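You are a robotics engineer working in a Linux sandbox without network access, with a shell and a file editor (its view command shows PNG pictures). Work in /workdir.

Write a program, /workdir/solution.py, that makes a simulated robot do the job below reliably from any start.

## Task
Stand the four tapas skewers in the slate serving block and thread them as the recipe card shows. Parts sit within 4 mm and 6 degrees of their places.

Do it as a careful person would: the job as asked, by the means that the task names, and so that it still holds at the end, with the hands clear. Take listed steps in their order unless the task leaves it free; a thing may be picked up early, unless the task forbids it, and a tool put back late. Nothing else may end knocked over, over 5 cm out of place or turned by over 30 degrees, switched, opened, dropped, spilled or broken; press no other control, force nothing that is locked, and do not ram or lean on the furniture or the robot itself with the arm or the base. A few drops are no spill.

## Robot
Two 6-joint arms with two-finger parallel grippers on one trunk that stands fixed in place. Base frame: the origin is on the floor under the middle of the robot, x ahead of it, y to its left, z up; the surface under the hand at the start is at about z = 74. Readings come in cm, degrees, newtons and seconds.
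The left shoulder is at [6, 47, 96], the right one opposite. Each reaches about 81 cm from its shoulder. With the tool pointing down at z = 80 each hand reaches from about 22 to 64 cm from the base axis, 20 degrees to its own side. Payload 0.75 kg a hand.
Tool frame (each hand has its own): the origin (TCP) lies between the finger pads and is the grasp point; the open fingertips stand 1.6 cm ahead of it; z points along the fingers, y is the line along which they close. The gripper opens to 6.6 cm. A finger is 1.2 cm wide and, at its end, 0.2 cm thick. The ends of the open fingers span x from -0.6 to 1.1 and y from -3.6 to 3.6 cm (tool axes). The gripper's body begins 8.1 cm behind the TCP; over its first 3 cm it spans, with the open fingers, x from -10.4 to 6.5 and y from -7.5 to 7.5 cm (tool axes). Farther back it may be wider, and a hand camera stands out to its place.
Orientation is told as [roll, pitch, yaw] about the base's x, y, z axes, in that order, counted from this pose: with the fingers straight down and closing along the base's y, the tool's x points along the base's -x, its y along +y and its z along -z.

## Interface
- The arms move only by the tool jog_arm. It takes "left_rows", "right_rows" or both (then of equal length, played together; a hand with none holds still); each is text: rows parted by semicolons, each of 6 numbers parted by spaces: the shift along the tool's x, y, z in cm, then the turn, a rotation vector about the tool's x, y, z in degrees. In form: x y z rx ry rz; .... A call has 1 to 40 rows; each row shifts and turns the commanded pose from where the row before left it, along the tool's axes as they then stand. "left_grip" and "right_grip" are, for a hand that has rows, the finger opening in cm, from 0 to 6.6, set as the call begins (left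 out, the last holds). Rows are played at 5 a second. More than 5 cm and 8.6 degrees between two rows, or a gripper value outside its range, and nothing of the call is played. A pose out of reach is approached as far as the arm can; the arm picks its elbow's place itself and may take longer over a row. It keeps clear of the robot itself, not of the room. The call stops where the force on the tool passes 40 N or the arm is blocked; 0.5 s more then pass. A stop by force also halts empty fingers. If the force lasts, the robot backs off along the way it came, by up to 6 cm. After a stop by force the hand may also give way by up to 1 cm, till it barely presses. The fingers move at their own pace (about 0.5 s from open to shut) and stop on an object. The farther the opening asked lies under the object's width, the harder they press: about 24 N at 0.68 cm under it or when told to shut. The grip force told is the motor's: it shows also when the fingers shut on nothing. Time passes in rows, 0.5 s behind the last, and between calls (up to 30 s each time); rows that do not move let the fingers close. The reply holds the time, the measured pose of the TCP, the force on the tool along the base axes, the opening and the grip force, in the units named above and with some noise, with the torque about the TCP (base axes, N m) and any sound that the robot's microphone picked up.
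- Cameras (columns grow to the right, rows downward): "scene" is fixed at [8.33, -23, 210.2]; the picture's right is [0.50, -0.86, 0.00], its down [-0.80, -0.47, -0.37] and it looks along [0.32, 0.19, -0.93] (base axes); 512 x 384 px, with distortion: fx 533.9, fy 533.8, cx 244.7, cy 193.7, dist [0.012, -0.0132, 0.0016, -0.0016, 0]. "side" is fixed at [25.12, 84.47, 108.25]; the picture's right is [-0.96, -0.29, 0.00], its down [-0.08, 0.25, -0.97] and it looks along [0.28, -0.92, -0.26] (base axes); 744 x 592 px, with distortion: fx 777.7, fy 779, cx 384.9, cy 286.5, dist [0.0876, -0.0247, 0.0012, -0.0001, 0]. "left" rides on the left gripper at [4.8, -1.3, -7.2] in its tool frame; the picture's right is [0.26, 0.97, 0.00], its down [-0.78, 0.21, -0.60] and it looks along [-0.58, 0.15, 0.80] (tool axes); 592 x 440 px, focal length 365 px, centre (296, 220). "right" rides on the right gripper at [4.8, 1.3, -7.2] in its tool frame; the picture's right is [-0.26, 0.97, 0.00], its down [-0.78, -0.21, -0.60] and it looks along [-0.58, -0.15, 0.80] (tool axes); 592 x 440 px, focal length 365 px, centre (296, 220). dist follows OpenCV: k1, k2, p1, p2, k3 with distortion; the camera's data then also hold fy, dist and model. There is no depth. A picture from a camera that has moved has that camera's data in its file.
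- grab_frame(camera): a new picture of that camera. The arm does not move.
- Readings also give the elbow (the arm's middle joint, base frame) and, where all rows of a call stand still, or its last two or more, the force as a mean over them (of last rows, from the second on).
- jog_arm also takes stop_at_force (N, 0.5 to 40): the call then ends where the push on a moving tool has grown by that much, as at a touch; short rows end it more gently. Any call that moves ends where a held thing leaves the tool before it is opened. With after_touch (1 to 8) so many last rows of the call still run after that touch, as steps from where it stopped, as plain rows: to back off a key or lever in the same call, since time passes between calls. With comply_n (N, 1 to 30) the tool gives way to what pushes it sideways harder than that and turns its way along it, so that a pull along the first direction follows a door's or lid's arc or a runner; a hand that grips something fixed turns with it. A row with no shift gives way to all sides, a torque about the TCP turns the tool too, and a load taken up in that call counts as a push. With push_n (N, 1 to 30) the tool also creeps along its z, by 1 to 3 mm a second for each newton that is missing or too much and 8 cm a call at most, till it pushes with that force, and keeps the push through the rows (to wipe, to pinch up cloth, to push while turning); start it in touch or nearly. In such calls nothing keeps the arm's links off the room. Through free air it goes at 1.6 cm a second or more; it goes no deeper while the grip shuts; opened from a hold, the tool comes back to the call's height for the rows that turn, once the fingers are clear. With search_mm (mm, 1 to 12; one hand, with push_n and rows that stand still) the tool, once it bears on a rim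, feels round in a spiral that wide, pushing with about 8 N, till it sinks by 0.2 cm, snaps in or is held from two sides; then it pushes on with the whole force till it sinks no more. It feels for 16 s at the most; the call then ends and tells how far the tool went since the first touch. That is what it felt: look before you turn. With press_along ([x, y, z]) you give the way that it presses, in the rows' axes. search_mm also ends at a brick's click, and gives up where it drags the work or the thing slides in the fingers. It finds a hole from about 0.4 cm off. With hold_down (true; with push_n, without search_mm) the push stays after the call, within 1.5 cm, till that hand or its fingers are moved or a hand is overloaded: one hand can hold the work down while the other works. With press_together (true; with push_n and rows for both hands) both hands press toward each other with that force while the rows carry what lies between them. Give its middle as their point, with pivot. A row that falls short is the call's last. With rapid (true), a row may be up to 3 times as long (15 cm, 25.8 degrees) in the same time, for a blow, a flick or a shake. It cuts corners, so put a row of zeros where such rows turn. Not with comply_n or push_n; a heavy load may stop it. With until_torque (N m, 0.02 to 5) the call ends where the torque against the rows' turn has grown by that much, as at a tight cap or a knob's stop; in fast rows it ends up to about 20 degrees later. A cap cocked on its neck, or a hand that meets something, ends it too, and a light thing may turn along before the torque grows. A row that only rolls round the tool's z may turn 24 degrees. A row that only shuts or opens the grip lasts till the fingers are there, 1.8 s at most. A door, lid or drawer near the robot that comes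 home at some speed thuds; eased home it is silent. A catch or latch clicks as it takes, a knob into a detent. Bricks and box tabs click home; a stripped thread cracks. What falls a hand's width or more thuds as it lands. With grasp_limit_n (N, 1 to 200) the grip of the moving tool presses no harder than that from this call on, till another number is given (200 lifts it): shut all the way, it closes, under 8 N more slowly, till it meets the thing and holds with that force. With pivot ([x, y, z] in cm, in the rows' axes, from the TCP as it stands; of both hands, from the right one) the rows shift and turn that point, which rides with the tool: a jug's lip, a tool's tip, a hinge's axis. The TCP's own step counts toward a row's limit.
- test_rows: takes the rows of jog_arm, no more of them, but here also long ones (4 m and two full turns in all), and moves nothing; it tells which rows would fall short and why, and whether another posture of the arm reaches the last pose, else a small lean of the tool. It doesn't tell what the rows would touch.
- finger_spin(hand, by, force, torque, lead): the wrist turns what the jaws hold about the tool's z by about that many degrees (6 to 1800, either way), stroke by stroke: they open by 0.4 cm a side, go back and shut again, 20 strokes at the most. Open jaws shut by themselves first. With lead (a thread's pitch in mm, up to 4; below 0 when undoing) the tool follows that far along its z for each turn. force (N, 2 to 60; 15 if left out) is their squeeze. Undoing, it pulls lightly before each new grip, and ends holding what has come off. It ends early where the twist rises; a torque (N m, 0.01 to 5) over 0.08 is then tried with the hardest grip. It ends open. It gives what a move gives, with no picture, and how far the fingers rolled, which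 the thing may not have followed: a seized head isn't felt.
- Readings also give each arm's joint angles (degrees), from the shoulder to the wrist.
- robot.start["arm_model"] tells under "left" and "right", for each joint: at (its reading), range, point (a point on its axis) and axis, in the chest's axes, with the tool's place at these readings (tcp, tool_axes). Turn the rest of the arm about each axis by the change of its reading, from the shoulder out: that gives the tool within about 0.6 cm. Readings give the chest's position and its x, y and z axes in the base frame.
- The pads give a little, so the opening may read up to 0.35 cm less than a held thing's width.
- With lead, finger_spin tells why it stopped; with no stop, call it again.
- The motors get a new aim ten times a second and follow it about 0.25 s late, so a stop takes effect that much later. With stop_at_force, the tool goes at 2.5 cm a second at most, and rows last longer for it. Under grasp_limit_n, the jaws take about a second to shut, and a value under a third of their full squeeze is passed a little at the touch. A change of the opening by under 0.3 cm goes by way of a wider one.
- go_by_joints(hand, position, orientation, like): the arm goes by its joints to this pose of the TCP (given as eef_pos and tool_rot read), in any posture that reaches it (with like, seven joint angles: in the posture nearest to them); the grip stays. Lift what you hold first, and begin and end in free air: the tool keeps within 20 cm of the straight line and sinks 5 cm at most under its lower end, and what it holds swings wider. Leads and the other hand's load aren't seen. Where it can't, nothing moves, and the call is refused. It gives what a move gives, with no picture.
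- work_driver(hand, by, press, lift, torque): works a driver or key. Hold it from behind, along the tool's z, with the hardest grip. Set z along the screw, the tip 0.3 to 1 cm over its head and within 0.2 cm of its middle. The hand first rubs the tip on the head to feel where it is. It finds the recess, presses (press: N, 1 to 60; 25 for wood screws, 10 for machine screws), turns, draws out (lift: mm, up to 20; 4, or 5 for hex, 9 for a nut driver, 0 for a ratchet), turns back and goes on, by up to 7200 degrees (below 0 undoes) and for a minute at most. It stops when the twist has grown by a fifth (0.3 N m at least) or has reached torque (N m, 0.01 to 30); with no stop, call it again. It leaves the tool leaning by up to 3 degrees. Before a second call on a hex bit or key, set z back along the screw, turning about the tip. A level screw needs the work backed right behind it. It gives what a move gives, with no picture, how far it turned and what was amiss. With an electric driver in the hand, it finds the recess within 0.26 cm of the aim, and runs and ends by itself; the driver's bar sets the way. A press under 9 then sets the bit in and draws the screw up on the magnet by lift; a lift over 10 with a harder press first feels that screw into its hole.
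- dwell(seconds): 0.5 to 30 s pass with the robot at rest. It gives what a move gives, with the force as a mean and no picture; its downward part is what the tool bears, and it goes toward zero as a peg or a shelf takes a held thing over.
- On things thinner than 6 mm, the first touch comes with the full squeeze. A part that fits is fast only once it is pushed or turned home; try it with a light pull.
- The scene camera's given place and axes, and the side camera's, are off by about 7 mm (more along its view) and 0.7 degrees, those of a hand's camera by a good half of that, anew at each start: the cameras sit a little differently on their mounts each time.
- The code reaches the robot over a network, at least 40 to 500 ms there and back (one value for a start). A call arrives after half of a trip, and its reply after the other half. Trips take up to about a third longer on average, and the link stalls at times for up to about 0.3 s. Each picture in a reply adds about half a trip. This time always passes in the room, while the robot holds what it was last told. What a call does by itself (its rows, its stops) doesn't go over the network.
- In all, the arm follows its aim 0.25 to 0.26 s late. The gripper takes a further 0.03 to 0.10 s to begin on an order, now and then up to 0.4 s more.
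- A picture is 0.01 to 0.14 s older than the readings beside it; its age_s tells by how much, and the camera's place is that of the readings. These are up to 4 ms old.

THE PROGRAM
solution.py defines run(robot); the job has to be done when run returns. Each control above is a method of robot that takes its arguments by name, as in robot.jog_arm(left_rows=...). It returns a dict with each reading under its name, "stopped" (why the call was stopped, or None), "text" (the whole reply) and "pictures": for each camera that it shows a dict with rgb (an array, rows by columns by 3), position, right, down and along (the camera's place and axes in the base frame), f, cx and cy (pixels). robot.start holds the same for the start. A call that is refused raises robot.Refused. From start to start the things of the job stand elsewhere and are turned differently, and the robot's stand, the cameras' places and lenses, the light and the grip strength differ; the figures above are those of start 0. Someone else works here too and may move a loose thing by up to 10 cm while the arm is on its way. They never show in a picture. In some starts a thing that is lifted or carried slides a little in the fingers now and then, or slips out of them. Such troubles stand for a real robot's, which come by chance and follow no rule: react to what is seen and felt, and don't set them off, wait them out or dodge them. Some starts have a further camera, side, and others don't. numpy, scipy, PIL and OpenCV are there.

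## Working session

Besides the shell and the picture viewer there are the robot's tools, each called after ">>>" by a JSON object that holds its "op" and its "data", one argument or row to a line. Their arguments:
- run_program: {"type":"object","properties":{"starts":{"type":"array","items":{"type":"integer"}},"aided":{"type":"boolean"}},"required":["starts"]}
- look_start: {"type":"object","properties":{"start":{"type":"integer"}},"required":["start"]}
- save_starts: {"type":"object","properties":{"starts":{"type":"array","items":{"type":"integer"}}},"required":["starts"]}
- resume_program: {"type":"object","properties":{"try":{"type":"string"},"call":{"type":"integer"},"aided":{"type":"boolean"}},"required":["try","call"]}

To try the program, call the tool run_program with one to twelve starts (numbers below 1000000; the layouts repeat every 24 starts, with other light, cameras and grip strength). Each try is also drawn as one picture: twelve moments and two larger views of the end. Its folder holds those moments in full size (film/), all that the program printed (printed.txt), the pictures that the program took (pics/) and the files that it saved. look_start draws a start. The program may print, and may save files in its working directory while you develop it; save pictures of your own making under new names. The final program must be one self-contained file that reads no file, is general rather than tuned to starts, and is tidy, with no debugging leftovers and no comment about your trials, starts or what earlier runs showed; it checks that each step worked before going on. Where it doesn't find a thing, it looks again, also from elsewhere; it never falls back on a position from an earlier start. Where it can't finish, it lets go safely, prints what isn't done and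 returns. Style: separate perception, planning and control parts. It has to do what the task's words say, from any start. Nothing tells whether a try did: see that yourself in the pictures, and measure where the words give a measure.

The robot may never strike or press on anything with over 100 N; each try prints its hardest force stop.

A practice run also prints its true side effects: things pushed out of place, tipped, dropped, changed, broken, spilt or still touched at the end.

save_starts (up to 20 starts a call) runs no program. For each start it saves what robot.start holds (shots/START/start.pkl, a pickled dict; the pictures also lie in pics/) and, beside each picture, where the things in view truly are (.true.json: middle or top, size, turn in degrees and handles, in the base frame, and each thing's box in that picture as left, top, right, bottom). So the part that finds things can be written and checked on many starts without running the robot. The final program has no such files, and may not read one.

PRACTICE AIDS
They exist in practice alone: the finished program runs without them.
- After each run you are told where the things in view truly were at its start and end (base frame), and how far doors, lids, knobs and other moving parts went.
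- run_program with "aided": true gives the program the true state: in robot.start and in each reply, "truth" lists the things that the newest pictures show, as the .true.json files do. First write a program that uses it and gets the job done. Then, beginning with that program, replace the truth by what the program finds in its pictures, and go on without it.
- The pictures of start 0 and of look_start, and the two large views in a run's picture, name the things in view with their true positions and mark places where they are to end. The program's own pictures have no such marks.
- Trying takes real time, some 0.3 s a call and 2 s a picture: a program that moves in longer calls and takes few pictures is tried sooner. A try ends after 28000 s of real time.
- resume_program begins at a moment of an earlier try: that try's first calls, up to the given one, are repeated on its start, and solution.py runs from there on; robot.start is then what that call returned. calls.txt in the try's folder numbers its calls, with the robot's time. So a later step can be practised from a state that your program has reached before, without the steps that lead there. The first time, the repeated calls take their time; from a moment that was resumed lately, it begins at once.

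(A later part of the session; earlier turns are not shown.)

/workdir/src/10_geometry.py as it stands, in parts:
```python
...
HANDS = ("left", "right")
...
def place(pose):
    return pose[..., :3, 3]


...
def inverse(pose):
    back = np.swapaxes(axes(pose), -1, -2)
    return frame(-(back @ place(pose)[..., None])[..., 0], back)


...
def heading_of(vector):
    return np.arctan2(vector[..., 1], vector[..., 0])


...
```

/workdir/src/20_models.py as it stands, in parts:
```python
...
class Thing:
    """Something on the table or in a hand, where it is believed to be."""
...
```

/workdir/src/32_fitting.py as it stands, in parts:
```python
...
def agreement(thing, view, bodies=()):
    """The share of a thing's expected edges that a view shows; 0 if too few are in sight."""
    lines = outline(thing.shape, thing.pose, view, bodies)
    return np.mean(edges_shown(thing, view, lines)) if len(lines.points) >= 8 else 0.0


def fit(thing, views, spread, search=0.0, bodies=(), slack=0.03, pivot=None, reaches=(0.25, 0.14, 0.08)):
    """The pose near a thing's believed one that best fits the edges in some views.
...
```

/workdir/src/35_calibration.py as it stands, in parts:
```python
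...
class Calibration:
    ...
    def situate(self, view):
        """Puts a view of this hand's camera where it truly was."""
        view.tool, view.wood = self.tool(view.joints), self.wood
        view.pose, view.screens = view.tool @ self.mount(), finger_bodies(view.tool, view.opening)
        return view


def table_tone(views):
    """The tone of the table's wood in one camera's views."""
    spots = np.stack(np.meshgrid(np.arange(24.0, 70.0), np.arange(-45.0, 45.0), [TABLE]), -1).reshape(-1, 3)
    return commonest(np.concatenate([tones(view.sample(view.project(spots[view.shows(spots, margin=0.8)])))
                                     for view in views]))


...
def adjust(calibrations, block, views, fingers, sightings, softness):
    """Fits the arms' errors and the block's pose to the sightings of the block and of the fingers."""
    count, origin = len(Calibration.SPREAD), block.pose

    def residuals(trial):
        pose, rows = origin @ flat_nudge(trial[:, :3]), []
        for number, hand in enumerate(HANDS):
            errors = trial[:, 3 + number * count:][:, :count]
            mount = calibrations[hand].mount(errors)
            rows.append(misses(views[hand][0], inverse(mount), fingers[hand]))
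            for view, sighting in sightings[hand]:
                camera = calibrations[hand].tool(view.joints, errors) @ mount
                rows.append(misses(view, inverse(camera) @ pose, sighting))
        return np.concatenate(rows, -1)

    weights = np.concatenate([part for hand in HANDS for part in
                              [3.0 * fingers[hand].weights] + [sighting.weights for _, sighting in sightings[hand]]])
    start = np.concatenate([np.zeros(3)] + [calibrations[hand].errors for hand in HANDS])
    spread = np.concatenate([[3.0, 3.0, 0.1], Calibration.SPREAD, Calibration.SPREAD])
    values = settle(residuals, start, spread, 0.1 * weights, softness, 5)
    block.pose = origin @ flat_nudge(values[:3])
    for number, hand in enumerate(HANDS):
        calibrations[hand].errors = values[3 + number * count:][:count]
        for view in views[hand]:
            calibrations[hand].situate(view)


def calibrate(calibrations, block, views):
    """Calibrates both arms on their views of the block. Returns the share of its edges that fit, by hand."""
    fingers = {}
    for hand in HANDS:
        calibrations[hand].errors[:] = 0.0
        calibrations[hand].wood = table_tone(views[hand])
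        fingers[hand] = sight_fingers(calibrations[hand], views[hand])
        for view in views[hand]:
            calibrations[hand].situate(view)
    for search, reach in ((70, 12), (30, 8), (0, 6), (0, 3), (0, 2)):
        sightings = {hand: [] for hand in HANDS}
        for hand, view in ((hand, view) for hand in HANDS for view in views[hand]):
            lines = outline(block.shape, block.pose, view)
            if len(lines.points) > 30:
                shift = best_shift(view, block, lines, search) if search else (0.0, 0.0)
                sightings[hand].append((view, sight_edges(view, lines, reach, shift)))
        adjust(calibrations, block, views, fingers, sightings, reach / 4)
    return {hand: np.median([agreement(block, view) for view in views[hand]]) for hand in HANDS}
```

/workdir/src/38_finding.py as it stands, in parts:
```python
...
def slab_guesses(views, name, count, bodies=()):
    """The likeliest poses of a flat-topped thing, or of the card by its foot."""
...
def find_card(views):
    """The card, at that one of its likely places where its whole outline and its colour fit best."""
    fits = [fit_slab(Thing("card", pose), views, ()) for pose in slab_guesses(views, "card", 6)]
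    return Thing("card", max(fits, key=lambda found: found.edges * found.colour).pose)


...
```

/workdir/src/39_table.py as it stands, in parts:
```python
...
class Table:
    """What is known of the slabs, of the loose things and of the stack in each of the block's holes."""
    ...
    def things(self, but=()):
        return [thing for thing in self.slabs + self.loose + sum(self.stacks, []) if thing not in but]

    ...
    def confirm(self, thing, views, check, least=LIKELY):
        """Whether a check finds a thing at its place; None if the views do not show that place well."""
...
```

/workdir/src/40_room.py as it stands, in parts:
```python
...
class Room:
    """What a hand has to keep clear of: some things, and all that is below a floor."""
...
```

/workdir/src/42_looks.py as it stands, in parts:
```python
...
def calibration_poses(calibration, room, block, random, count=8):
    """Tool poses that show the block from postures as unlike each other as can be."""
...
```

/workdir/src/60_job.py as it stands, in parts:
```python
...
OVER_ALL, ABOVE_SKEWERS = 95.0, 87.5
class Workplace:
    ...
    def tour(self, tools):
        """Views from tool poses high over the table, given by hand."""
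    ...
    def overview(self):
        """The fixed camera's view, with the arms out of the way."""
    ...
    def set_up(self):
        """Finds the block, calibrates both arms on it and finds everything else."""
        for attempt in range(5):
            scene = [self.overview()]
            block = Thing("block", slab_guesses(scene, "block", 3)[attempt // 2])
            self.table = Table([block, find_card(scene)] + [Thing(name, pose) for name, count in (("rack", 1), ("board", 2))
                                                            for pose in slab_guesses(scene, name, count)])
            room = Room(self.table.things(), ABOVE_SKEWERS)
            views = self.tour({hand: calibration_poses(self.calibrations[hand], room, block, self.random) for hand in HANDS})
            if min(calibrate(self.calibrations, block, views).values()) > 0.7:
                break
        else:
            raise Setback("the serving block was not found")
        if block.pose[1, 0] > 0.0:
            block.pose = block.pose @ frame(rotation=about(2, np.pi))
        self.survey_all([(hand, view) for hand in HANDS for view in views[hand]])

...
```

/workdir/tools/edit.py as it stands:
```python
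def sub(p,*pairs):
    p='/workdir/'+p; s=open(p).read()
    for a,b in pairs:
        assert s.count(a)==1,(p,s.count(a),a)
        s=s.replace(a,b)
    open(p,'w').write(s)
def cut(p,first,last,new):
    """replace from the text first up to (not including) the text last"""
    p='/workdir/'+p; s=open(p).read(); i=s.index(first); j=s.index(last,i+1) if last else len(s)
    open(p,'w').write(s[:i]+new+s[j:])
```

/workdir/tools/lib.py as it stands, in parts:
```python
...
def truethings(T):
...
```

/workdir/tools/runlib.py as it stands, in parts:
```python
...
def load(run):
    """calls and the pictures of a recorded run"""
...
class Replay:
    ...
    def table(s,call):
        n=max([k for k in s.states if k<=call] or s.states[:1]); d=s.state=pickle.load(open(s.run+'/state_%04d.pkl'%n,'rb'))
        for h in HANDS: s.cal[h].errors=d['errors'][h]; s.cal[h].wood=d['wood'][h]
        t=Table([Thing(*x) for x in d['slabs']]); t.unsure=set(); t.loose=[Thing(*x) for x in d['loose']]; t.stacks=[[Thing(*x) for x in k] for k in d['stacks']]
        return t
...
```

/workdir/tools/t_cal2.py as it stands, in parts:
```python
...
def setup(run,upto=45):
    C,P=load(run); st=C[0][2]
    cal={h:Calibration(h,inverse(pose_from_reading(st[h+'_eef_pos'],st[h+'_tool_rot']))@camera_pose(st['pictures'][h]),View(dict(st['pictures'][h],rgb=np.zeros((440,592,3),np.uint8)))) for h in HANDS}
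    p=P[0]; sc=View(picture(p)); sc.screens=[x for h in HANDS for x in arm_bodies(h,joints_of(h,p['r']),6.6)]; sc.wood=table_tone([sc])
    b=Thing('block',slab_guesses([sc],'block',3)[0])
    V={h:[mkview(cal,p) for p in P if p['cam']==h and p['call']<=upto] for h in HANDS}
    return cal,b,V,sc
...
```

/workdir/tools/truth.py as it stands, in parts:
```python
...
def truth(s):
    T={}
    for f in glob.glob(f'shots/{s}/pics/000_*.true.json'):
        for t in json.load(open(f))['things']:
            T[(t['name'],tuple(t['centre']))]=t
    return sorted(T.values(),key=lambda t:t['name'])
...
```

View /workdir/view/a.png

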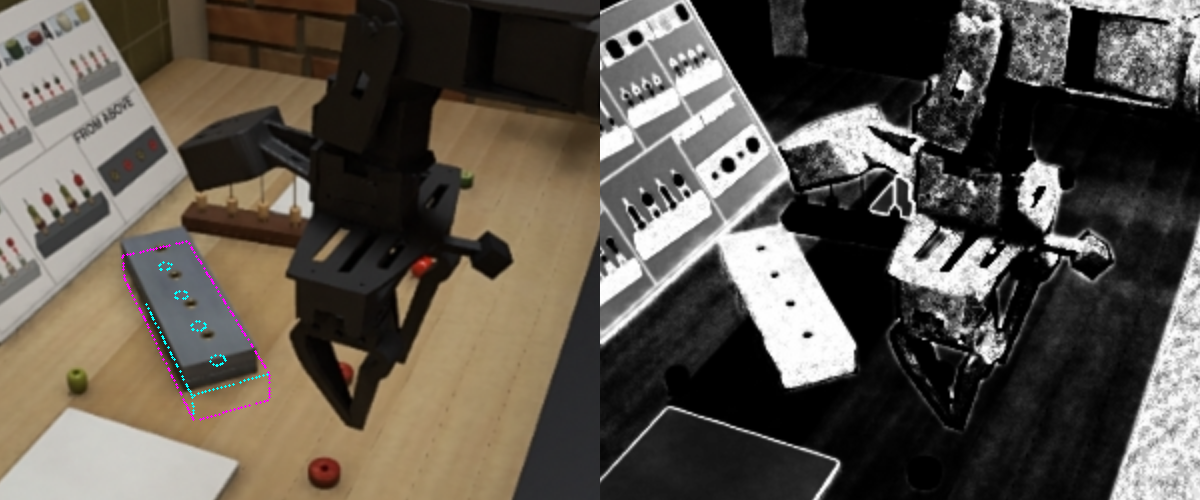

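```bash
cd /workdir; cat > tools/_a.py <<'E'
from t_cal2 import *
runs=[r for r in sorted(glob.glob('runs/0[23]*')) if os.path.exists(r+'/calls.pkl') and os.path.exists(r+'/notes.txt') and r[5:8] in('021','022','027','029','030')][int(sys.argv[1])::2]
for run in runs:
    n=int(open(run+'/notes.txt').readline().split()[0])
    cal,b,V,sc=setup(run,n); s=int(run.split('start')[1])
    tb=[x for x in truethings(truth(s%24)) if x.name=='block'][0]
    def err(p): d=inverse(tb.pose)@p; return '%5.1f %5.1f %4.0f'%(*place(d)[:2],(np.degrees(heading_of(d[:3,0]))+90)%180-90)
    for h in HANDS:
        cal[h].wood=table_tone(V[h])
        for v in V[h]: cal[h].situate(v)
    t=time.time(); g=slab_guesses(V['left']+V['right'],'block',3)
    print(run[5:],'scene',err(b.pose),'| hands',' / '.join(err(p) for p in g),'%.1fs'%(time.time()-t),place(sc.pose),flush=True)
E
./py tools/_a.py 0 > /tmp/a0 & ./py tools/_a.py 1 > /tmp/a1; wait; cat /tmp/a0 /tmp/a1 | sort | cut -c1-150
```

```text
021_start72 scene   0.2   0.5   -2 | hands   0.0   0.1   -2 / -10.1   0.8   -6 /  10.1   0.5    2 0.4s [ 26.22 -14.82 180.31]
021_start73 scene   1.2   1.3    0 | hands  -1.0   1.2    0 / -11.0   0.8    4 /   9.1   0.5   -4 0.4s [ 70.95 -10.97 181.49]
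021_start74 scene   0.9   0.5    0 | hands   2.4   1.2    0 /  12.5   1.1    0 /  -7.8   1.3    0 0.4s [ 69.66   4.66 182.44]
021_start75 scene  -0.9  -2.8    0 | hands  -1.0   0.7   -4 / -11.0   0.8    0 /   9.0   0.0   -4 0.4s [ 14.94 -16.96 180.07]
021_start76 scene  -0.3   0.3    0 | hands   0.2  -0.2   -4 /  10.2  -0.8   -4 /  -9.8   1.0   -8 0.4s [ 28.44  11.35 178.93]
021_start77 scene  -1.0  -1.2   -1 | hands   0.6   0.3    3 /  10.7   0.7    3 /  -9.4  -0.7    7 0.4s [  8.97  -6.98 180.27]
021_start78 scene   1.0  -2.3   -1 | hands  -0.2   1.1   -1 /   9.9   1.1   -1 / -10.2   1.6   -1 0.4s [ 28.26 -21.68 182.93]
021_start79 scene   1.7   0.4    2 | hands   0.1   0.4   10 /  10.2  -0.3  -14 /  -9.7  -1.8   26 0.4s [ 27.03  -3.96 181.66]
021_start80 scene   0.7   0.7   -2 | hands  -0.8   0.2   -2 /   9.2  -0.8   -6 / -10.8   0.7   -2 0.4s [ 22.84 -37.64 175.74]
021_start81 scene  -0.2  -0.0   -1 | hands  -0.6  -0.6    3 / -10.7  -0.8   -1 /   9.4  -0.4    3 0.4s [  9.6   30.6  211.77]
021_start82 scene  -1.2  -0.8   -1 | hands   0.4   0.5   -1 /  10.4   0.5   19 /  -9.6  -2.0   15 0.5s [ 15.14 -13.28 214.06]
021_start83 scene   1.4   0.1   -1 | hands  -0.6  -0.3   -1 / -10.7  -0.7    3 /   9.4  -0.3   -1 0.4s [ 48.35  -8.19 179.99]
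022_start84 scene  -0.1  -1.8    1 | hands  -0.0  -0.4    1 /  10.2  -0.4    1 / -21.1   4.6   49 0.4s [ 23.94  30.33 177.45]
022_start85 scene  -1.1   1.7    1 | hands   0.6   0.5    1 /  10.8   0.5   -3 /  -9.6   0.6    1 0.4s [ -1.72   1.19 208.72]
022_start86 scene   2.7   1.3    2 | hands   0.7   0.8   -6 /  -9.3   1.3   -2 /  10.7  -0.2   -6 0.4s [ 19.84 -45.62 180.2 ]
022_start87 scene   0.5   0.8    0 | hands  -0.2  -1.3   -4 / -10.5  -1.5    0 /   7.2  21.2   48 0.5s [ 71.4   -1.87 219.49]
022_start88 scene   0.4   0.3   -1 | hands  -0.1  -0.2   -1 /   9.9   0.3    3 / -10.0   1.3   -9 0.4s [ 21.24  -1.43 178.31]
022_start89 scene   0.7   0.2    0 | hands  -0.3  -0.1    0 / -10.4  -0.1    0 /  10.1   0.5    4 0.4s [ 19.35  19.17 181.3 ]
022_start90 scene  -0.5   0.1   -1 | hands   0.5   0.3   -5 /  10.7   0.2   -1 /  -9.8   0.8   -1 0.4s [ 24.24 -48.09 188.99]
022_start91 scene   1.0   1.0    2 | hands   0.5  -0.5    6 /  10.5   1.0   10 /  39.0  13.5  -70 0.4s [ 22.01  -4.05 179.79]
022_start92 scene  -1.1  -0.2   -1 | hands  -0.4   0.7   -1 / -10.7   0.5   -1 /   9.8   0.4   -1 0.4s [ 77.7  -24.2  177.13]
022_start93 scene  -0.3   0.0    1 | hands   0.2   0.2    1 /  10.3  -0.4   -3 / -10.1  -0.4    1 0.4s [ 36.48  13.45 186.22]
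022_start94 scene  -1.2   0.1    1 | hands   1.1  -1.7    1 /  11.2  -1.6    1 /  -8.9  -0.7   -7 0.4s [ 23.99  -2.88 182.79]
022_start95 scene   1.9   0.7    2 | hands  -1.2  -0.1   -2 /   8.8  -0.8   -2 / -11.3  -0.9    6 0.4s [ 31.37 -19.4  175.79]
027_start31219 scene   0.0  -0.5   -2 | hands   0.0  -0.5    2 /  10.0   0.0    6 / -18.5  22.0   -2 0.5s [ 78.97   9.65 175.66]
027_start50001 scene   0.9  -0.9   -1 | hands  -1.2  -0.1   -1 / -11.2  -0.4   -1 /   8.9  -0.4   -1 0.5s [ 24.03 -23.04 184.4 ]
027_start50102 scene  -1.3  -1.2   -2 | hands   1.2   0.3   -2 /  11.2  -0.2   -2 /  -8.8   0.8   -6 0.4s [ 33.01  11.91 182.06]
027_start50203 scene  -1.0   0.0    2 | hands   0.5   0.0    6 /  10.5   1.0    6 /  -9.5  -1.5   14 0.4s [ 60.62 -29.77 176.17]
027_start50304 scene   0.2   0.5   -2 | hands  -0.4   0.3   -2 / -10.5   1.0   -6 /   9.7  -0.4   -2 0.5s [ 79.92   7.11 176.3 ]
027_start50405 scene   0.1  -0.7   -1 | hands   0.6   0.3    3 /  -9.4  -0.7    7 /  10.6   0.2   -1 0.4s [ 65.52  11.98 183.94]
027_start50506 scene  -0.6  -0.0    3 | hands  -0.0  -1.7   -1 /  10.1   0.1   15 / -10.0  -1.7   -1 0.4s [ 26.96   2.97 179.84]
027_start50607 scene  -0.9   0.8    0 | hands  -0.2  -1.3    0 / -10.5  -1.5    0 /  10.0  -1.2    0 0.5s [  7.35 -32.91 212.15]
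027_start50708 scene  -1.8   1.0   -1 | hands  -0.4   0.7   -1 / -10.7   0.5   -1 /   9.8   0.4   -1 0.4s [ 11.83 -43.82 210.67]
027_start50809 scene  -0.5  -0.1    0 | hands  -1.0   1.2    0 / -11.0   0.8    4 /   9.1   0.5   -4 0.4s [ 54.08   2.24 184.36]
027_start50910 scene   1.4   0.2   -1 | hands  -0.7   1.1   -1 /   9.4   0.6   -1 / -10.7   2.0   -9 0.4s [ 25.45  31.37 181.63]
027_start51011 scene  -0.1  -0.3   -1 | hands  -0.6  -0.3   -1 / -10.6  -0.2    3 /   9.4  -0.3   -1 0.4s [ 69.81 -34.33 173.29]
029_start60073 scene  -3.1  -1.1    0 | hands  -0.5   1.0    0 / -10.6   1.7   -4 /   9.6   0.3   -4 0.4s [ 15.41 -26.11 214.5 ]
029_start60087 scene   1.2   0.8    0 | hands  -0.2  -1.3    0 / -10.5  -1.5    0 /   7.6  20.8   48 0.4s [ 78.31   3.28 180.96]
030_start50607 scene  -0.9   0.8    0 | hands  -0.2  -1.3    0 / -10.5  -1.5    0 /  10.0  -1.2    0 0.5s [  7.35 -32.91 212.15]
030_start50809 scene  -0.5  -0.1    0 | hands  -1.0   1.2    0 / -11.0   0.8    4 /   9.1   0.5   -4 0.4s [ 54.08   2.24 184.36]
030_start60000 scene   1.5   2.2   -2 | hands  -0.4   0.3   -2 /   9.7  -0.4   -2 / -10.5   1.0   -6 0.4s [ 27.64  21.79 178.15]
030_start60001 scene   1.2   1.3    0 | hands  -0.8   1.7    0 / -10.8   1.2    4 /   9.3   1.0   -4 0.4s [ 13.93 -43.33 209.89]
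030_start60002 scene   1.1  -1.0    0 | hands   1.8   1.7    0 /  11.9   1.6    0 /  -8.3   1.3    4 0.4s [ 32.24  18.07 183.4 ]
030_start60015 scene  -6.6  -0.5    0 | hands   0.1  -1.0    0 / -10.1  -1.2    0 / -20.9   9.3   48 0.4s [ 12.56  82.16 139.05]
030_start60026 scene  -0.3   1.9    0 | hands   1.9   1.2    0 /  12.0   1.1    0 /  -8.2   0.8    4 0.7s [ 14.49  20.03 189.89]
030_start60039 scene   0.1  -0.3    0 | hands  -0.9  -1.3    0 / -11.2  -1.5    0 /   9.3  -1.2    0 0.4s [  9.92  -0.48 181.86]
```

```bash
cd /workdir; python3 - <<'E'
import json,glob,numpy as np
seen={}
for f in glob.glob('runs/*/pics/000_scene.json')+glob.glob('shots/*/pics/*scene.json'):
    s=int(f.split('/')[1].split('start')[-1]); d=json.load(open(f)); seen[s]=d
print(len(seen))
odd=[(s,np.round(d['position']),np.round(d['along'],2),round(d['f'])) for s,d in sorted(seen.items()) if d['position'][2]<170 or abs(d['position'][1])>55]
for o in odd: print(o)
P=np.array([d['position'] for d in seen.values()]); print(P.min(0),P.max(0)); print(np.sort(P[:,2]).round())
E
cat tools/scenes.py; grep -n "def find_card" -A16 src/38_finding.py; cat src/39_table.py
```

```text
128
(6, array([ 89.,  53., 162.]), array([-0.42, -0.43, -0.8 ]), 389)
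(60015, array([ 13.,  82., 139.]), array([ 0.32, -0.75, -0.59]), 471)
[ -9.78 -48.09 139.05] [ 88.84  82.16 222.91]
[139. 162. 173. 174. 174. 175. 176. 176. 176. 176. 176. 176. 176. 176.
 176. 176. 177. 177. 177. 178. 178. 178. 178. 178. 178. 178. 178. 179.
 179. 179. 179. 180. 180. 180. 180. 180. 180. 180. 180. 180. 180. 180.
 180. 181. 181. 181. 181. 181. 181. 181. 181. 181. 181. 181. 181. 181.
 182. 182. 182. 182. 182. 182. 182. 182. 182. 182. 182. 182. 182. 182.
 182. 183. 183. 183. 183. 183. 183. 183. 184. 184. 184. 184. 184. 184.
 184. 184. 184. 184. 185. 185. 186. 186. 186. 186. 187. 189. 190. 191.
 192. 192. 192. 196. 208. 209. 210. 210. 210. 211. 212. 212. 212. 212.
 212. 212. 213. 213. 214. 214. 214. 214. 215. 215. 215. 216. 218. 218.
 219. 223.]
from runlib import *
SLAB=pickle.load(open('/workdir/tools/slabtruth.pkl','rb'))
def scenes(pattern='/workdir/runs/0[12]*_start*'):
    for d in sorted(glob.glob(pattern)):
        f=[x for x in sorted(glob.glob(d+'/pics/*_scene.png')) if '/000_' not in x]
        if not f: continue
        meta=json.load(open(f[0][:-4]+'.json'))
        v=View(dict(meta,rgb=cv2.imread(f[0])[...,::-1]))
        v.screens=[b for h in HANDS for b in arm_bodies(h,backward(h,PARKED[h]),WIDEST)]
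        v.wood=table_tone([v]); s=int(d.split('start')[1])
        yield d.split('/')[-1],s,v,[Thing(n,p) for n,p in SLAB[s%24]]
242:def find_card(views):
243-    """The card, at that one of its likely places where its whole outline and its colour fit best."""
244-    fits = [fit_slab(Thing("card", pose), views, ()) for pose in slab_guesses(views, "card", 6)]
245-    return Thing("card", max(fits, key=lambda found: found.edges * found.colour).pose)
246-
247-
248-def thin_lines(view, bodies):
249-    """The sight lines to both ends of each thin line that a view shows beside some bodies."""
250-    ground = cv2.medianBlur(view.rgb, 11).astype(np.float32)
251-    standing_out = np.linalg.norm((view.rgb - ground) @ OPPONENTS, axis=-1) > 0.15 * (0.5 * ground.max(-1) + 15.0)
252-    ends = cv2.HoughLinesP(np.uint8(standing_out), 1.0, np.radians(1.0), 20, minLineLength=25, maxLineGap=3)
253-    ends = np.reshape([] if ends is None else ends, (-1, 2, 2))
254-    rays = unit(np.dstack([(ends - view.centre) / view.focal, np.ones(ends.shape[:2])])) @ axes(view.pose).T
255-    far = place(view.pose) + 90.0 * np.linspace(rays[:, 0], rays[:, 1], 16, axis=1)
256-    return rays[np.mean(view.shows(far, bodies, 0.3) * view.thin_line(view.project(far)), 1) > 0.4]
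257-
258-


# =============================================================================
# Perception: keeping track of everything on the table
# =============================================================================

class Table:
    """What is known of the slabs, of the loose things and of the stack in each of the block's holes."""

    def __init__(self, slabs):
        self.slabs, self.unsure = slabs, set(slabs)
        self.block, self.rack, self.card = (next(slab for slab in slabs if slab.name == name)
                                            for name in ("block", "rack", "card"))
        self.loose, self.held = [], None
        self.stacks = [[] for _ in BLOCK_HOLES]

    def things(self, but=()):
        return [thing for thing in self.slabs + self.loose + sum(self.stacks, []) if thing not in but]

    def around(self, thing):
        """The bodies that may hide a thing."""
        reach = 12.0 + thing.shape.extent * (thing.name in SLABS)
        return bodies_of([other for other in self.things(but=[thing])
                          if near(other, place(thing.pose), other.shape.extent + reach)])

    def missing(self):
        """How many things of each kind are not accounted for."""
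        known = self.things(but=self.unsure) + [self.held] * (self.held is not None)
        return (Counter(sum(RECIPE, ())) + Counter(slab.name for slab in self.slabs)
                - Counter(thing.name for thing in known))

    def open_holes(self):
        """The holes that still lack the lowest unfinished layer."""
        layer = min(len(stack) for stack in self.stacks)
        return [hole for hole, stack in enumerate(self.stacks) if len(stack) == layer < len(RECIPE)]

    def next_on(self, hole):
        """The thing that belongs in a hole next, posed as it will sit there."""
        names = [layer[hole] for layer in RECIPE[:len(self.stacks[hole]) + 1]]
        halves = [COLLAR_TOP] + [SHAPES[name].half[2] for name in names[1:]]
        height = COLLAR_IN_BLOCK + sum(halves[:-1]) + sum(halves[1:])
        return Thing(names[-1], self.block.pose @ frame((BLOCK_HOLES[hole], 0.0, height)))

    def foreseen(self, layers, but=None):
        """The table as it will be with so many layers done and one thing out of the way."""
        later = copy.copy(self)
        done = sum(RECIPE[:layers], ())
        later.loose = [thing for thing in self.loose if thing.name not in done and thing is not but]
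        later.stacks = [[thing for thing in stack if thing is not but] for stack in self.stacks]
        for hole, stack in enumerate(later.stacks):
            while len(stack) < layers:
                stack.append(later.next_on(hole))
        return later

    def take(self, thing):
        for group in [self.loose] + self.stacks:
            if thing in group:
                group.remove(thing)
        self.held = thing

    def put(self, pose, hole):
        self.held.pose, self.held.put_aside = pose, hole is None
        (self.loose if hole is None else self.stacks[hole]).append(self.held)
        self.held = None

    def update(self, views):
        """Checks the known things that the views show, and searches the views for the missing ones."""
        for slab in self.slabs:
            self.locate(slab, views)
        self.loose = [thing for thing in self.loose if self.confirm(thing, views, self.follow) is not False]
        if self.block not in self.unsure:
            self.check_stacks(views)
        self.loose += find_skewers(views, self.things(), self.missing())
        self.loose += find_pieces(views, self.things(), self.missing())

    def locate(self, slab, views):
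        """Fits a slab to the views where it was, or else wherever it has got to."""
        if share_in_sight(slab, views) < 0.5 and slab not in self.unsure:
            return
        others = [other for other in self.slabs if other is not slab and other not in self.unsure]
        best = fit_slab(slab, views, bodies_of(others))
        if best.edges < SLAB_EDGES:
            guesses = [Thing(slab.name, pose) for pose in slab_guesses(views, slab.name, 4, bodies_of(others))]
            least = 0.3 if slab is self.card else 0.6
            fits = [fit_slab(guess, views, bodies_of(others)) for guess in guesses if share_in_sight(guess, views) > least
                    and not any(near(other, place(guess.pose), 5.0) for other in others)]
            best = max([best] + fits, key=lambda found: found.edges)
        if best.edges < SLAB_EDGES:
            self.unsure.add(slab)
            return
        self.unsure.discard(slab)
        pose = best.pose
        if pose[:3, 0] @ slab.pose[:3, 0] < 0.0:
            pose = pose @ frame(rotation=about(2, np.pi))
        for thing in sum(self.stacks, []) if slab is self.block else ():
            thing.pose = pose @ inverse(slab.pose) @ thing.pose
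        slab.pose = pose

    def confirm(self, thing, views, check, least=LIKELY):
        """Whether a check finds a thing at its place; None if the views do not show that place well."""
        bodies = self.around(thing)
        views = [view for view in best_views(views, thing, bodies) if view.scale(place(thing.pose)) > 7.0
                 and len(outline(thing.shape, thing.pose, view, bodies).points) > 15]
        if len(views) < 2:
            return None
        found = check(thing, views, bodies)
        if found.merit > least:
            thing.pose = found.thing.pose
        return bool(found.merit > least)

    def follow(self, thing, views, bodies):
        if thing.name in PIECES:
            return identify(thing.name, place(thing.pose), views, self.things(but=[thing]), known=True)
        found = fit(thing, views, leeway(3.0, 5.0, 0.5, 0.2), 0.8, bodies)
        if is_lying(thing):
            return judge(thing.name, found, views, bodies, self.slabs)
        return max(fit_seated(thing, views, bodies), fit_seated(Thing(thing.name, found.pose), views, bodies), key=merit_of)

    def check_stacks(self, views):
        """Takes from each stack what is no longer on top of it, or adds what has plainly fallen into place."""
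        for hole, stack in enumerate(self.stacks):
            while stack and self.confirm(stack[-1], views, fit_seated) is False:
                stack.pop()
            while len(stack) < len(RECIPE):
                expected = self.next_on(hole)
                if not self.missing()[expected.name] or not self.confirm(expected, views, fit_seated, PLAIN):
                    break
                stack.append(expected)
            if len(stack) > 1:
                self.confirm(stack[0], views, fit_seated)
```

```bash
cd /workdir; cat > tools/_a.py <<'E'
from t_cal2 import *
runs=[r for r in sorted(glob.glob('runs/0[23]*')) if os.path.exists(r+'/calls.pkl') and os.path.exists(r+'/notes.txt') and r[5:8] in('021','022','027','029','030')][int(sys.argv[1])::2]
for run in runs:
    n=int(open(run+'/notes.txt').readline().split()[0])
    cal,b,V,sc=setup(run,n); s=int(run.split('start')[1])
    tb=[x for x in truethings(truth(s%24)) if x.name=='block'][0]
    def err(p): d=inverse(tb.pose)@p; return '%5.2f %5.2f %4.1f'%(*place(d)[:2],(np.degrees(heading_of(d[:3,0]))+90)%180-90)
    for h in HANDS:
        cal[h].wood=table_tone(V[h])
        for v in V[h]: cal[h].situate(v)
    g=slab_guesses(V['left']+V['right'],'block',3); out=[]
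    for p in (b.pose,g[0]):
        b.pose=p; q=calibrate(cal,b,V); out.append('%.2f %.2f %s'%(q['left'],q['right'],err(b.pose)))
    print(run[5:],' | '.join(out),flush=True)
E
./py tools/_a.py 0 > /tmp/a0 & ./py tools/_a.py 1 > /tmp/a1; wait; cat /tmp/a0 /tmp/a1 | sort | cut -c1-150
```

```text
021_start72 0.93 0.91  0.23 -0.06  0.6 | 0.93 0.91  0.23 -0.06  0.6
021_start73 0.91 0.91 -0.34 -0.51 -0.4 | 0.91 0.91 -0.34 -0.51 -0.4
021_start74 0.95 0.92 -0.30 -0.78  0.1 | 0.95 0.92 -0.30 -0.78  0.1
021_start75 0.95 0.94  0.28 -0.45 -0.2 | 0.95 0.94  0.28 -0.45 -0.2
021_start76 0.93 0.93 -0.36  0.20  0.4 | 0.93 0.93 -0.36  0.20  0.4
021_start77 0.95 0.93 -0.21 -0.01  0.3 | 0.95 0.93 -0.21 -0.01  0.3
021_start78 0.93 0.95  0.50 -0.44 -0.6 | 0.93 0.95  0.50 -0.44 -0.6
021_start79 0.92 0.95 -0.34 -0.16  0.3 | 0.92 0.95 -0.34 -0.16  0.3
021_start80 0.88 0.97 -0.04 -0.56  0.0 | 0.88 0.97 -0.04 -0.56  0.0
021_start81 0.95 0.93  0.12  0.30  0.6 | 0.95 0.93  0.12  0.30  0.6
021_start82 0.93 0.96 -0.86  0.74 -0.1 | 0.93 0.96 -0.86  0.74 -0.1
021_start83 0.92 0.91  0.12 -0.25  0.2 | 0.92 0.92  0.12 -0.25  0.2
022_start84 0.88 0.95 -0.17  0.02 -0.2 | 0.87 0.95 -0.17  0.02 -0.2
022_start85 0.91 0.94 -0.58 -0.30  0.4 | 0.91 0.94 -0.58 -0.30  0.4
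022_start86 0.90 0.94 -0.21 -0.15  0.2 | 0.90 0.94 -0.21 -0.15  0.2
022_start87 0.92 0.86  0.08  0.36 -0.1 | 0.92 0.86  0.08  0.36 -0.1
022_start88 0.89 0.96 -0.23  0.05  0.0 | 0.89 0.96 -0.23  0.05  0.0
022_start89 0.96 0.94  0.01 -0.24  0.0 | 0.96 0.94  0.01 -0.24  0.0
022_start90 0.87 0.97  0.12 -0.19  0.1 | 0.87 0.97  0.12 -0.19  0.1
022_start91 0.92 0.92 -0.02  0.62 -0.2 | 0.91 0.92 -0.02  0.62 -0.2
022_start92 0.92 0.96  0.00 -0.03  0.2 | 0.92 0.96  0.00 -0.03  0.2
022_start93 0.95 0.93  0.06  0.13  0.7 | 0.95 0.93  0.06  0.13  0.7
022_start94 0.94 0.94 -0.01  0.59  0.3 | 0.94 0.94 -0.01  0.59  0.3
022_start95 0.93 0.94  0.44  0.11 -0.8 | 0.93 0.94  0.44  0.11 -0.8
027_start31219 0.90 0.95 -0.09  0.55 -0.2 | 0.90 0.95 -0.09  0.55 -0.2
027_start50001 0.95 0.94 -0.01  0.26  0.6 | 0.95 0.94 -0.01  0.26  0.6
027_start50102 0.92 0.93 -0.31 -0.11  0.1 | 0.92 0.93 -0.31 -0.11  0.1
027_start50203 0.95 0.95 -0.09  0.57 -0.1 | 0.94 0.95 -0.09  0.57 -0.1
027_start50304 0.91 0.92  0.26 -0.07  0.6 | 0.91 0.92  0.26 -0.07  0.6
027_start50405 0.92 0.91 -0.24 -0.01  0.3 | 0.92 0.91 -0.24 -0.01  0.3
027_start50506 0.93 0.96 -0.77  0.78 -0.1 | 0.93 0.96 -0.77  0.78 -0.1
027_start50607 0.91 0.91  0.10  0.35 -0.2 | 0.91 0.91  0.10  0.35 -0.2
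027_start50708 0.95 0.95  0.03  0.00  0.3 | 0.94 0.95  0.03  0.00  0.3
027_start50809 0.89 0.91 -0.42 -0.43 -0.4 | 0.89 0.91 -0.42 -0.43 -0.4
027_start50910 0.93 0.95  0.45 -0.44 -0.5 | 0.93 0.95  0.45 -0.44 -0.5
027_start51011 0.93 0.93  0.16 -0.24  0.1 | 0.93 0.93  0.16 -0.24  0.1
029_start60073 0.87 0.87 -0.37 -0.40 -0.3 | 0.87 0.87 -0.37 -0.40 -0.3
029_start60087 0.90 0.91 -0.01  0.37 -0.1 | 0.90 0.91 -0.01  0.37 -0.1
030_start50607 0.93 0.89  0.13  0.40 -0.3 | 0.93 0.89  0.13  0.40 -0.3
030_start50809 0.89 0.90 -0.35 -0.49 -0.5 | 0.89 0.90 -0.35 -0.49 -0.5
030_start60000 0.93 0.89  0.16 -0.10  0.6 | 0.93 0.89  0.16 -0.10  0.6
030_start60001 0.92 0.91 -0.40 -0.46 -0.4 | 0.92 0.91 -0.40 -0.46 -0.4
030_start60002 0.94 0.93 -0.39 -0.78  0.2 | 0.94 0.93 -0.39 -0.78  0.2
030_start60015 0.46 0.92 -3.22  1.03  1.4 | 0.92 0.92  0.05  0.40 -0.1
030_start60026 0.95 0.91 -0.30 -0.81  0.1 | 0.95 0.91 -0.30 -0.81  0.1
030_start60039 0.92 0.92  0.05  0.40 -0.1 | 0.92 0.92  0.05  0.40 -0.1
```

```bash
cd /workdir; cat > tools/_e.py <<'E'
from edit import *
sub('src/35_calibration.py',
('''    """Calibrates both arms on their views of the block. Returns the share of its edges that fit, by hand."""
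''','''    """Finds the block in both arms' views and calibrates them on it. Returns whether most of its edges fit."""
'''),
('''            calibrations[hand].situate(view)
    for search, reach in''','''            calibrations[hand].situate(view)
    block.pose = slab_guesses(views["left"] + views["right"], "block", 1)[0]
    for search, reach in'''),
('''    return {hand: np.median([agreement(block, view) for view in views[hand]]) for hand in HANDS}
''','''    return all(np.median([agreement(block, view) for view in views[hand]]) > 0.7 for hand in HANDS)
'''))
sub('src/39_table.py',
('''            if len(stack) > 1:
                self.confirm(stack[0], views, fit_seated)
''','''            if len(stack) > 1:
                self.confirm(stack[0], views, fit_seated)


def first_impression(views, choice):
    """The table with its slabs where distant views suggest; the choice is among the likeliest places of the block."""
    block = Thing("block", slab_guesses(views, "block", choice + 1)[choice])
    return Table([block, find_card(views)] + [Thing(name, pose) for name, count in (("rack", 1), ("board", 2))
                                              for pose in slab_guesses(views, name, count)])
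'''))
sub('src/60_job.py',
('''        for attempt in range(5):
            scene = [self.overview()]
            block = Thing("block", slab_guesses(scene, "block", 3)[attempt // 2])
            self.table = Table([block, find_card(scene)] + [Thing(name, pose) for name, count in (("rack", 1), ("board", 2))
                                                            for pose in slab_guesses(scene, name, count)])
            room = Room(self.table.things(), ABOVE_SKEWERS)
            views = self.tour({hand: calibration_poses(self.calibrations[hand], room, block, self.random) for hand in HANDS})
            if min(calibrate(self.calibrations, block, views).values()) > 0.7:
''','''        for attempt in range(6):
            if attempt % 2 == 0:
                self.table = first_impression([self.overview()], attempt // 2)
            block, room = self.table.block, Room(self.table.things(), ABOVE_SKEWERS)
            views = self.tour({hand: calibration_poses(self.calibrations[hand], room, block, self.random) for hand in HANDS})
            if calibrate(self.calibrations, block, views):
'''))
E
python3 tools/_e.py; awk '$1>=195' runs/030_start50809/notes.txt | grep -vE " track| tip " | cut -c1-190 | head -150
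```

```text
195  held 0.93 [ 0.16 -0.03  1.45] moved 0.02 1.2 axis [-0.43 -0.01 -0.9 ] w 1.27
196  home [0.06 0.09 0.52] [-3.8, -3.2, 2.2]
200  seated 0.94 skewer [ 0.04 -0.   -0.01] t0.8  1 
200 === right chorizo [41.26  5.87 74.66] t0 h0 -> 0 cost 11.2 lean 45 drop 2.5 open 4.6
204  follow 1.05 chorizo [41.37  5.79 74.67] t1 h0 d [ 0.11 -0.09  0.01] 2
212  held 0.95 [ 0.35 -0.01  1.37] moved 0.13 0.6 axis [-0.71 -0.01 -0.7 ] w 2.90
218  held 0.93 [ 0.37 -0.01  1.37] moved 0.01 0.6 axis [-0.72 -0.01 -0.7 ] w 2.90
221  enter True -4,-3/0.86 -16,-3/-0.90 [-2.9, -1.5, 0.6] p37 r-2
222  held 0.93 [ 0.37 -0.01  1.36] moved 0.01 0.1 axis [-0.72 -0.   -0.7 ] w 2.90
225  home [ 0.08 -0.16 -0.12] [2.5, 1.9, 0.5]
229  seated 0.86 chorizo [ 0.19  0.16 -0.05] t1.0  1 
229 === left chorizo [62.29 18.89 75.49] t49 h1 -> 2 cost 13.6 lean 15 drop 0.0 open 4.6
234  follow 0.59 chorizo [61.67 19.06 75.6 ] t76 h-3 d [-0.62  0.17  0.1 ] 2
234 !!! Rethink
234 === left chorizo [61.67 19.06 75.6 ] t76 h-3 -> 2 cost 14.8 lean 45 drop 0.0 open 4.9
238  follow 0.51 chorizo [62.31 19.07 75.48] t47 h-1 d [ 0.64  0.01 -0.12] 2
238 !!! Setback the chorizo is not where it was
249  follow 1.01 manchego [59.28 12.64 75.05] t3 h23 d [-0.07  0.04  0.04] 3
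249  follow 0.94 olive [63.93 29.32 75.2 ] t0 h0 d [ 0.05  0.05 -0.02] 3
249  follow 0.52 chorizo [62.39 19.   75.48] t47 h-1 d [ 0.71 -0.05 -0.12] 3
249  follow 0.99 manchego [55.89 18.4  76.22] t1 h-24 d [-0.08  0.03  0.01] 3
249 update 3 views; missing {} stacks [2, 1, 1, 1] blk [58.79 -9.27 74.  ] ['chorizo [62.28 19.01 75.49] t49 h-2']
249 === left chorizo [62.28 19.01 75.49] t49 h-2 -> 2 cost 13.4 lean 15 drop 1.4 open 4.6
253  follow 0.32 chorizo [61.68 19.14 74.85] t0 h0 d [-0.6   0.13 -0.65] 2
253 !!! Setback the chorizo is not where it was
266  follow 0.92 manchego [59.28 12.67 75.02] t1 h22 d [-0.01  0.03 -0.03] 4
266  follow 0.93 olive [63.93 29.34 75.21] t1 h0 d [0.   0.02 0.01] 3
266  follow 0.97 manchego [55.91 18.38 76.21] t0 h63 d [ 0.02 -0.02 -0.01] 3
266  follow 0.66 chorizo [62.21 18.98 75.42] t35 h-9 d [-0.06 -0.03 -0.07] 3
266 update 4 views; missing {} stacks [2, 1, 1, 1] blk [58.69 -9.22 74.  ] ['chorizo [62.21 18.98 75.42] t35 h-9']
266 === left chorizo [62.21 18.98 75.42] t35 h-9 -> 2 cost 13.2 lean 25 drop 0.0 open 4.9
270  follow 1.02 chorizo [62.22 19.02 75.49] t48 h-1 d [0.   0.04 0.07] 2
278  held 0.92 [0.22 0.01 1.56] moved 0.33 1.2 axis [ 0.96  0.1  -0.26] w 2.95
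278 !!! Rethink
278 === NONE
278 === lay down
294  follow 0.97 manchego [59.22 12.63 75.01] t0 h21 d [-0.06 -0.04 -0.01] 2
294  follow 0.97 olive [63.88 29.32 75.21] t1 h0 d [-0.05 -0.03  0.01] 3
294  follow 0.95 olive [44.11 33.14 75.2 ] t0 h0 d [ 0.09  0.05 -0.01] 3
294  follow 0.95 manchego [55.97 18.   76.21] t0 h62 d [ 0.06 -0.38 -0.  ] 3
294 update 3 views; missing {} stacks [2, 1, 1, 1] blk [58.69 -9.22 74.  ] ['chorizo [53.93 28.22 76.7 ] t89 h154']
294 === left chorizo [53.93 28.22 76.7 ] t89 h154 -> [26.   0.  75.5] cost 12.7 lean 5 drop 0.0 open 4.6
298  follow 0.88 chorizo [53.89 28.26 76.7 ] t89 h155 d [-0.05  0.03 -0.  ] 2
306  held 0.89 [0.38 0.03 1.25] moved 0.13 2.3 axis [ 0.03  1.   -0.01] w 1.28
308  held 0.90 [0.38 0.02 1.24] moved 0.02 0.7 axis [ 0.02  1.   -0.  ] w 1.28
314  follow 0.48 chorizo [26.06 -1.16 75.41] t40 h146 d [ 0.06 -1.16 -0.09] 1
316  follow 0.83 chorizo [25.54 -0.68 75.5 ] t90 h135 d [-0.46 -0.68 -0.  ] 2
316 === right chorizo [25.54 -0.68 75.5 ] t90 h135 -> 2 cost 6.0 lean 45 drop 0.0 open 4.6
321  follow 0.17 chorizo [25.72 -0.65 74.66] t1 h0 d [ 0.19  0.02 -0.84] 2
321 !!! Setback the chorizo is not where it was
332  follow 0.71 onion [37.42 -5.03 74.97] t2 h0 d [ 0.04 -0.04  0.02] 3
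332  follow 0.38 chorizo [25.56 -0.74 74.68] t1 h0 d [ 0.02 -0.06 -0.81] 3
332 update 3 views; missing {'chorizo': 1} stacks [2, 1, 1, 1] blk [58.69 -9.22 74.  ] []
381  follow 0.94 tomato [ 49.7  -38.56  76.41] t1 h0 d [-0.    0.01 -0.  ] 4
381  follow 0.93 manchego [59.29 12.63 75.01] t0 h23 d [ 0.08 -0.   -0.  ] 4
381  follow 0.95 olive [63.87 29.28 75.21] t0 h0 d [-0.01 -0.04 -0.01] 4
381  follow 0.91 olive [44.09 33.1  75.2 ] t0 h0 d [-0.02 -0.04  0.  ] 4
381  follow 0.85 gherkin [ 64.47 -42.48  74.93] t1 h0 d [ 0.03 -0.02  0.03] 4
381  follow 0.93 onion [ 50.47 -29.29  76.16] t1 h0 d [0.08 0.04 0.01] 4
381  follow 1.01 manchego [55.95 18.01 76.21] t0 h63 d [-0.02  0.01  0.  ] 4
381  follow 0.75 tomato [ 37.55 -22.68  75.21] t1 h0 d [-0.08  0.02 -0.  ] 4
381  follow 0.78 onion [37.4  -5.06 74.96] t1 h0 d [-0.02 -0.02 -0.01] 4
381  follow 0.89 gherkin [ 39.29 -44.72  74.9 ] t0 h0 d [ 0.04  0.02 -0.  ] 4
381  seated 0.80 chorizo [-0.01 -0.03 -0.11] t0.4  2 
381  seated 0.85 skewer [-0.09 -0.03 -0.03] t0.4  2 
381  seated 0.92 skewer [-0.05  0.01 -0.05] t0.4  4 
381  seated 0.91 skewer [-0.05  0.02  0.  ] t0.3  4 
381  seated 0.10 chorizo [-0.17 -0.5   0.03] t1.4  4 
381  seated 0.93 skewer [-0.03 -0.01  0.  ] t0.3  4 
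381 update 24 views; missing {'chorizo': 1} stacks [2, 1, 1, 1] blk [58.77 -9.3  74.  ] []
432  follow 0.91 tomato [ 49.7  -38.57  76.41] t1 h0 d [-0.01 -0.    0.  ] 4
432  follow 0.96 manchego [59.28 12.68 75.01] t1 h22 d [-0.02  0.05  0.01] 4
432  follow 0.95 olive [63.83 29.26 75.21] t1 h0 d [-0.04 -0.02  0.01] 4
432  follow 0.93 olive [44.02 33.13 75.21] t1 h0 d [-0.07  0.03  0.01] 3
432  follow 1.02 gherkin [ 64.46 -42.46  74.91] t1 h0 d [-0.01  0.02 -0.01] 4
432  follow 0.90 onion [ 50.42 -29.34  76.16] t0 h0 d [-0.04 -0.06 -0.01] 4
432  follow 0.83 manchego [55.94 17.96 76.22] t1 h60 d [-0.   -0.05  0.01] 3
432  follow 0.91 tomato [ 37.59 -22.7   75.2 ] t0 h0 d [ 0.04 -0.02 -0.01] 4
432  follow 0.81 onion [37.44 -5.06 74.96] t1 h0 d [ 0.03 -0.   -0.  ] 4
432  follow 0.88 gherkin [ 39.25 -44.74  74.92] t1 h0 d [-0.05 -0.03  0.02] 4
432  seated 0.85 chorizo [-0.06  0.    0.04] t0.5  4 
432  seated 0.91 skewer [ 0.08  0.   -0.03] t0.3  3 
432  seated 0.94 skewer [-0.01 -0.01 -0.04] t0.4  4 
432  seated 0.93 skewer [-0.03 -0.02 -0.04] t0.6  4 
432  seated 0.09 chorizo [-0.06 -0.29 -0.17] t0.3  4 
432  seated 0.93 skewer [-0.04 -0.04 -0.03] t0.3  4 
432 update 25 views; missing {'chorizo': 1} stacks [2, 1, 1, 1] blk [58.78 -9.27 74.  ] []
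432 === right gherkin [ 64.46 -42.46  74.91] t1 h0 -> 1 cost 6.5 lean 30 drop 1.4 open 4.0
437  follow 1.04 gherkin [ 64.41 -42.49  74.9 ] t0 h0 d [-0.06 -0.03 -0.01] 2
445  held 0.93 [ 0.26 -0.01  1.17] moved 0.05 0.3 axis [-0.51 -0.01 -0.86] w 2.28
451  held 0.93 [ 0.27 -0.01  1.17] moved 0.01 0.2 axis [-0.51 -0.   -0.86] w 2.28
461  enter True 6,-7/0.60 -20,4/0.52 1,5/1.09 -17,-4/0.68 0,5/0.92 -7,4/0.58 12,8/1.09 -2,2/0.69 2,6/-0.91 [-2.0, -1.6, -0.1] p53 r2
462  held 0.93 [ 0.26 -0.01  1.18] moved 0.00 0.2 axis [-0.51 -0.   -0.86] w 2.28
465  home [ 0.1  -0.13  0.21] [-1.6, -0.7, 1.2]
469  seated 0.83 gherkin [ 0.16 -0.16 -0.04] t2.0  1 
469 === right gherkin [ 39.25 -44.74  74.92] t1 h0 -> 3 cost 2.0 lean 0 drop 0.0 open 4.0
473  follow 0.97 gherkin [ 39.27 -44.71  74.92] t1 h0 d [ 0.02  0.03 -0.  ] 2
481  held 0.91 [ 0.37 -0.01  1.02] moved 0.08 0.9 axis [-0.03 -0.01 -1.  ] w 2.30
487  held 0.92 [ 0.38 -0.01  1.02] moved 0.01 0.6 axis [-0.03 -0.   -1.  ] w 2.30
492  enter True -17,-1/0.64 20,7/0.68 -7,2/0.47 -7,-2/-0.60 [-1.0, -1.2, 0.5] p82 r3
493  held 0.92 [ 0.37 -0.01  1.03] moved 0.01 0.3 axis [-0.03 -0.01 -1.  ] w 2.30
497  home [-0.15 -0.11  0.16] [1.4, -0.1, 1.3]
501  seated 0.91 gherkin [-0.1  -0.14  0.03] t0.5  1 
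501 === NONE
551  follow 0.92 tomato [ 49.72 -38.57  76.4 ] t0 h0 d [ 0.02  0.   -0.01] 4
551  follow 0.95 manchego [59.31 12.65 75.02] t1 h24 d [ 0.03 -0.03  0.  ] 4
551  follow 0.95 olive [63.91 29.27 75.2 ] t0 h0 d [ 0.08  0.01 -0.01] 4
551  follow 0.88 olive [44.04 33.08 75.2 ] t0 h0 d [ 0.02 -0.05 -0.01] 4
551  follow 0.92 onion [ 50.43 -29.3   76.15] t0 h0 d [ 0.    0.05 -0.01] 4
551  follow 1.01 manchego [55.94 17.98 76.21] t1 h64 d [-0.    0.01 -0.01] 4
551  follow 0.87 tomato [ 37.54 -22.67  75.22] t1 h0 d [-0.05  0.02  0.02] 4
551  follow 0.77 onion [37.47 -5.09 74.97] t2 h0 d [ 0.03 -0.03  0.01] 4
551  seated 0.87 chorizo [0.03 0.01 0.05] t0.6  4 
551  seated 0.91 skewer [-0.04  0.05 -0.08] t1.1  3 
551  seated 0.70 gherkin [-0.01  0.05 -0.01] t1.1  3 
551  seated 0.84 skewer [ 0.01 -0.01  0.  ] t0.6  4 
551  seated 0.93 skewer [-0.    0.04 -0.03] t0.7  4 
551  seated 0.10 chorizo [-0.11 -0.18 -0.02] t0.7  4 
551  seated 0.75 gherkin [-0.01  0.03 -0.05] t0.4  4 
551  seated 0.92 skewer [-0.    0.04 -0.05] t0.6  2 
551 update 24 views; missing {'chorizo': 1} stacks [2, 2, 1, 2] blk [58.75 -9.29 74.  ] []
551 === NONE
601  follow 0.89 tomato [ 49.74 -38.56  76.41] t0 h0 d [0.02 0.01 0.01] 4
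601  follow 0.98 manchego [59.3  12.61 75.03] t2 h23 d [-0.01 -0.05  0.01] 4
601  follow 0.92 olive [63.9  29.28 75.21] t1 h0 d [-0.01  0.    0.01] 4
601  follow 0.96 olive [44.02 33.08 75.21] t0 h0 d [-0.01  0.    0.  ] 4
601  follow 0.91 onion [ 50.38 -29.34  76.17] t1 h0 d [-0.04 -0.05  0.02] 4
601  follow 1.00 manchego [55.99 17.97 76.21] t1 h64 d [ 0.05 -0.01 -0.  ] 4
601  follow 0.84 tomato [ 37.6  -22.7   75.22] t1 h0 d [ 0.06 -0.02  0.  ] 3
601  follow 0.82 onion [37.44 -5.05 74.96] t1 h0 d [-0.03  0.05 -0.01] 4
601  seated 0.86 chorizo [-0.03 -0.   -0.01] t2.1  4 
601  seated 0.92 skewer [ 0.03 -0.01  0.  ] t0.3  2 
601  seated 0.76 gherkin [-0.05  0.03 -0.02] t1.0  4 
601  seated 0.89 skewer [ 0.03  0.01 -0.04] t0.4  4 
601  seated 0.94 skewer [ 0.01 -0.02  0.08] t0.3  4 
601  seated 0.08 chorizo [-0.24 -0.18 -0.17] t0.7  4 
601  seated 0.70 gherkin [-0.03  0.03 -0.05] t1.6  4 
601  seated 0.81 skewer [-0.16  0.05 -0.03] t4.4  2 
601 update 24 views; missing {} stacks [2, 2, 1, 2] blk [58.79 -9.29 74.  ] ['chorizo [25.83 -0.72 75.57] t79 h-47']
601 === right chorizo [25.83 -0.72 75.57] t79 h-47 -> 2 cost 4.8 lean 40 drop 0.0 open 4.6
605  follow 0.27 chorizo [25.57 -0.54 74.65] t0 h0 d [-0.27  0.18 -0.92] 2
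605 !!! Setback the chorizo is not where it was
618  follow 0.69 onion [37.33 -4.98 74.97] t2 h0 d [-0.1   0.07  0.01] 3
618  follow 0.52 chorizo [25.73 -0.76 75.53] t86 h115 d [-0.1  -0.04 -0.04] 3
618 update 3 views; missing {'chorizo': 1} stacks [2, 2, 1, 2] blk [58.76 -9.22 74.  ] []
667  follow 0.84 tomato [ 49.68 -38.56  76.4 ] t0 h0 d [-0.05 -0.   -0.01] 4
667  follow 0.98 manchego [59.27 12.65 75.01] t1 h23 d [-0.03  0.04 -0.02] 4
667  follow 0.95 olive [63.87 29.33 75.2 ] t0 h0 d [-0.03  0.05 -0.01] 4
667  follow 0.96 olive [44.08 33.07 75.21] t1 h0 d [ 0.05 -0.02  0.  ] 3
667  follow 0.87 onion [ 50.39 -29.29  76.15] t0 h0 d [ 0.01  0.06 -0.01] 4
```

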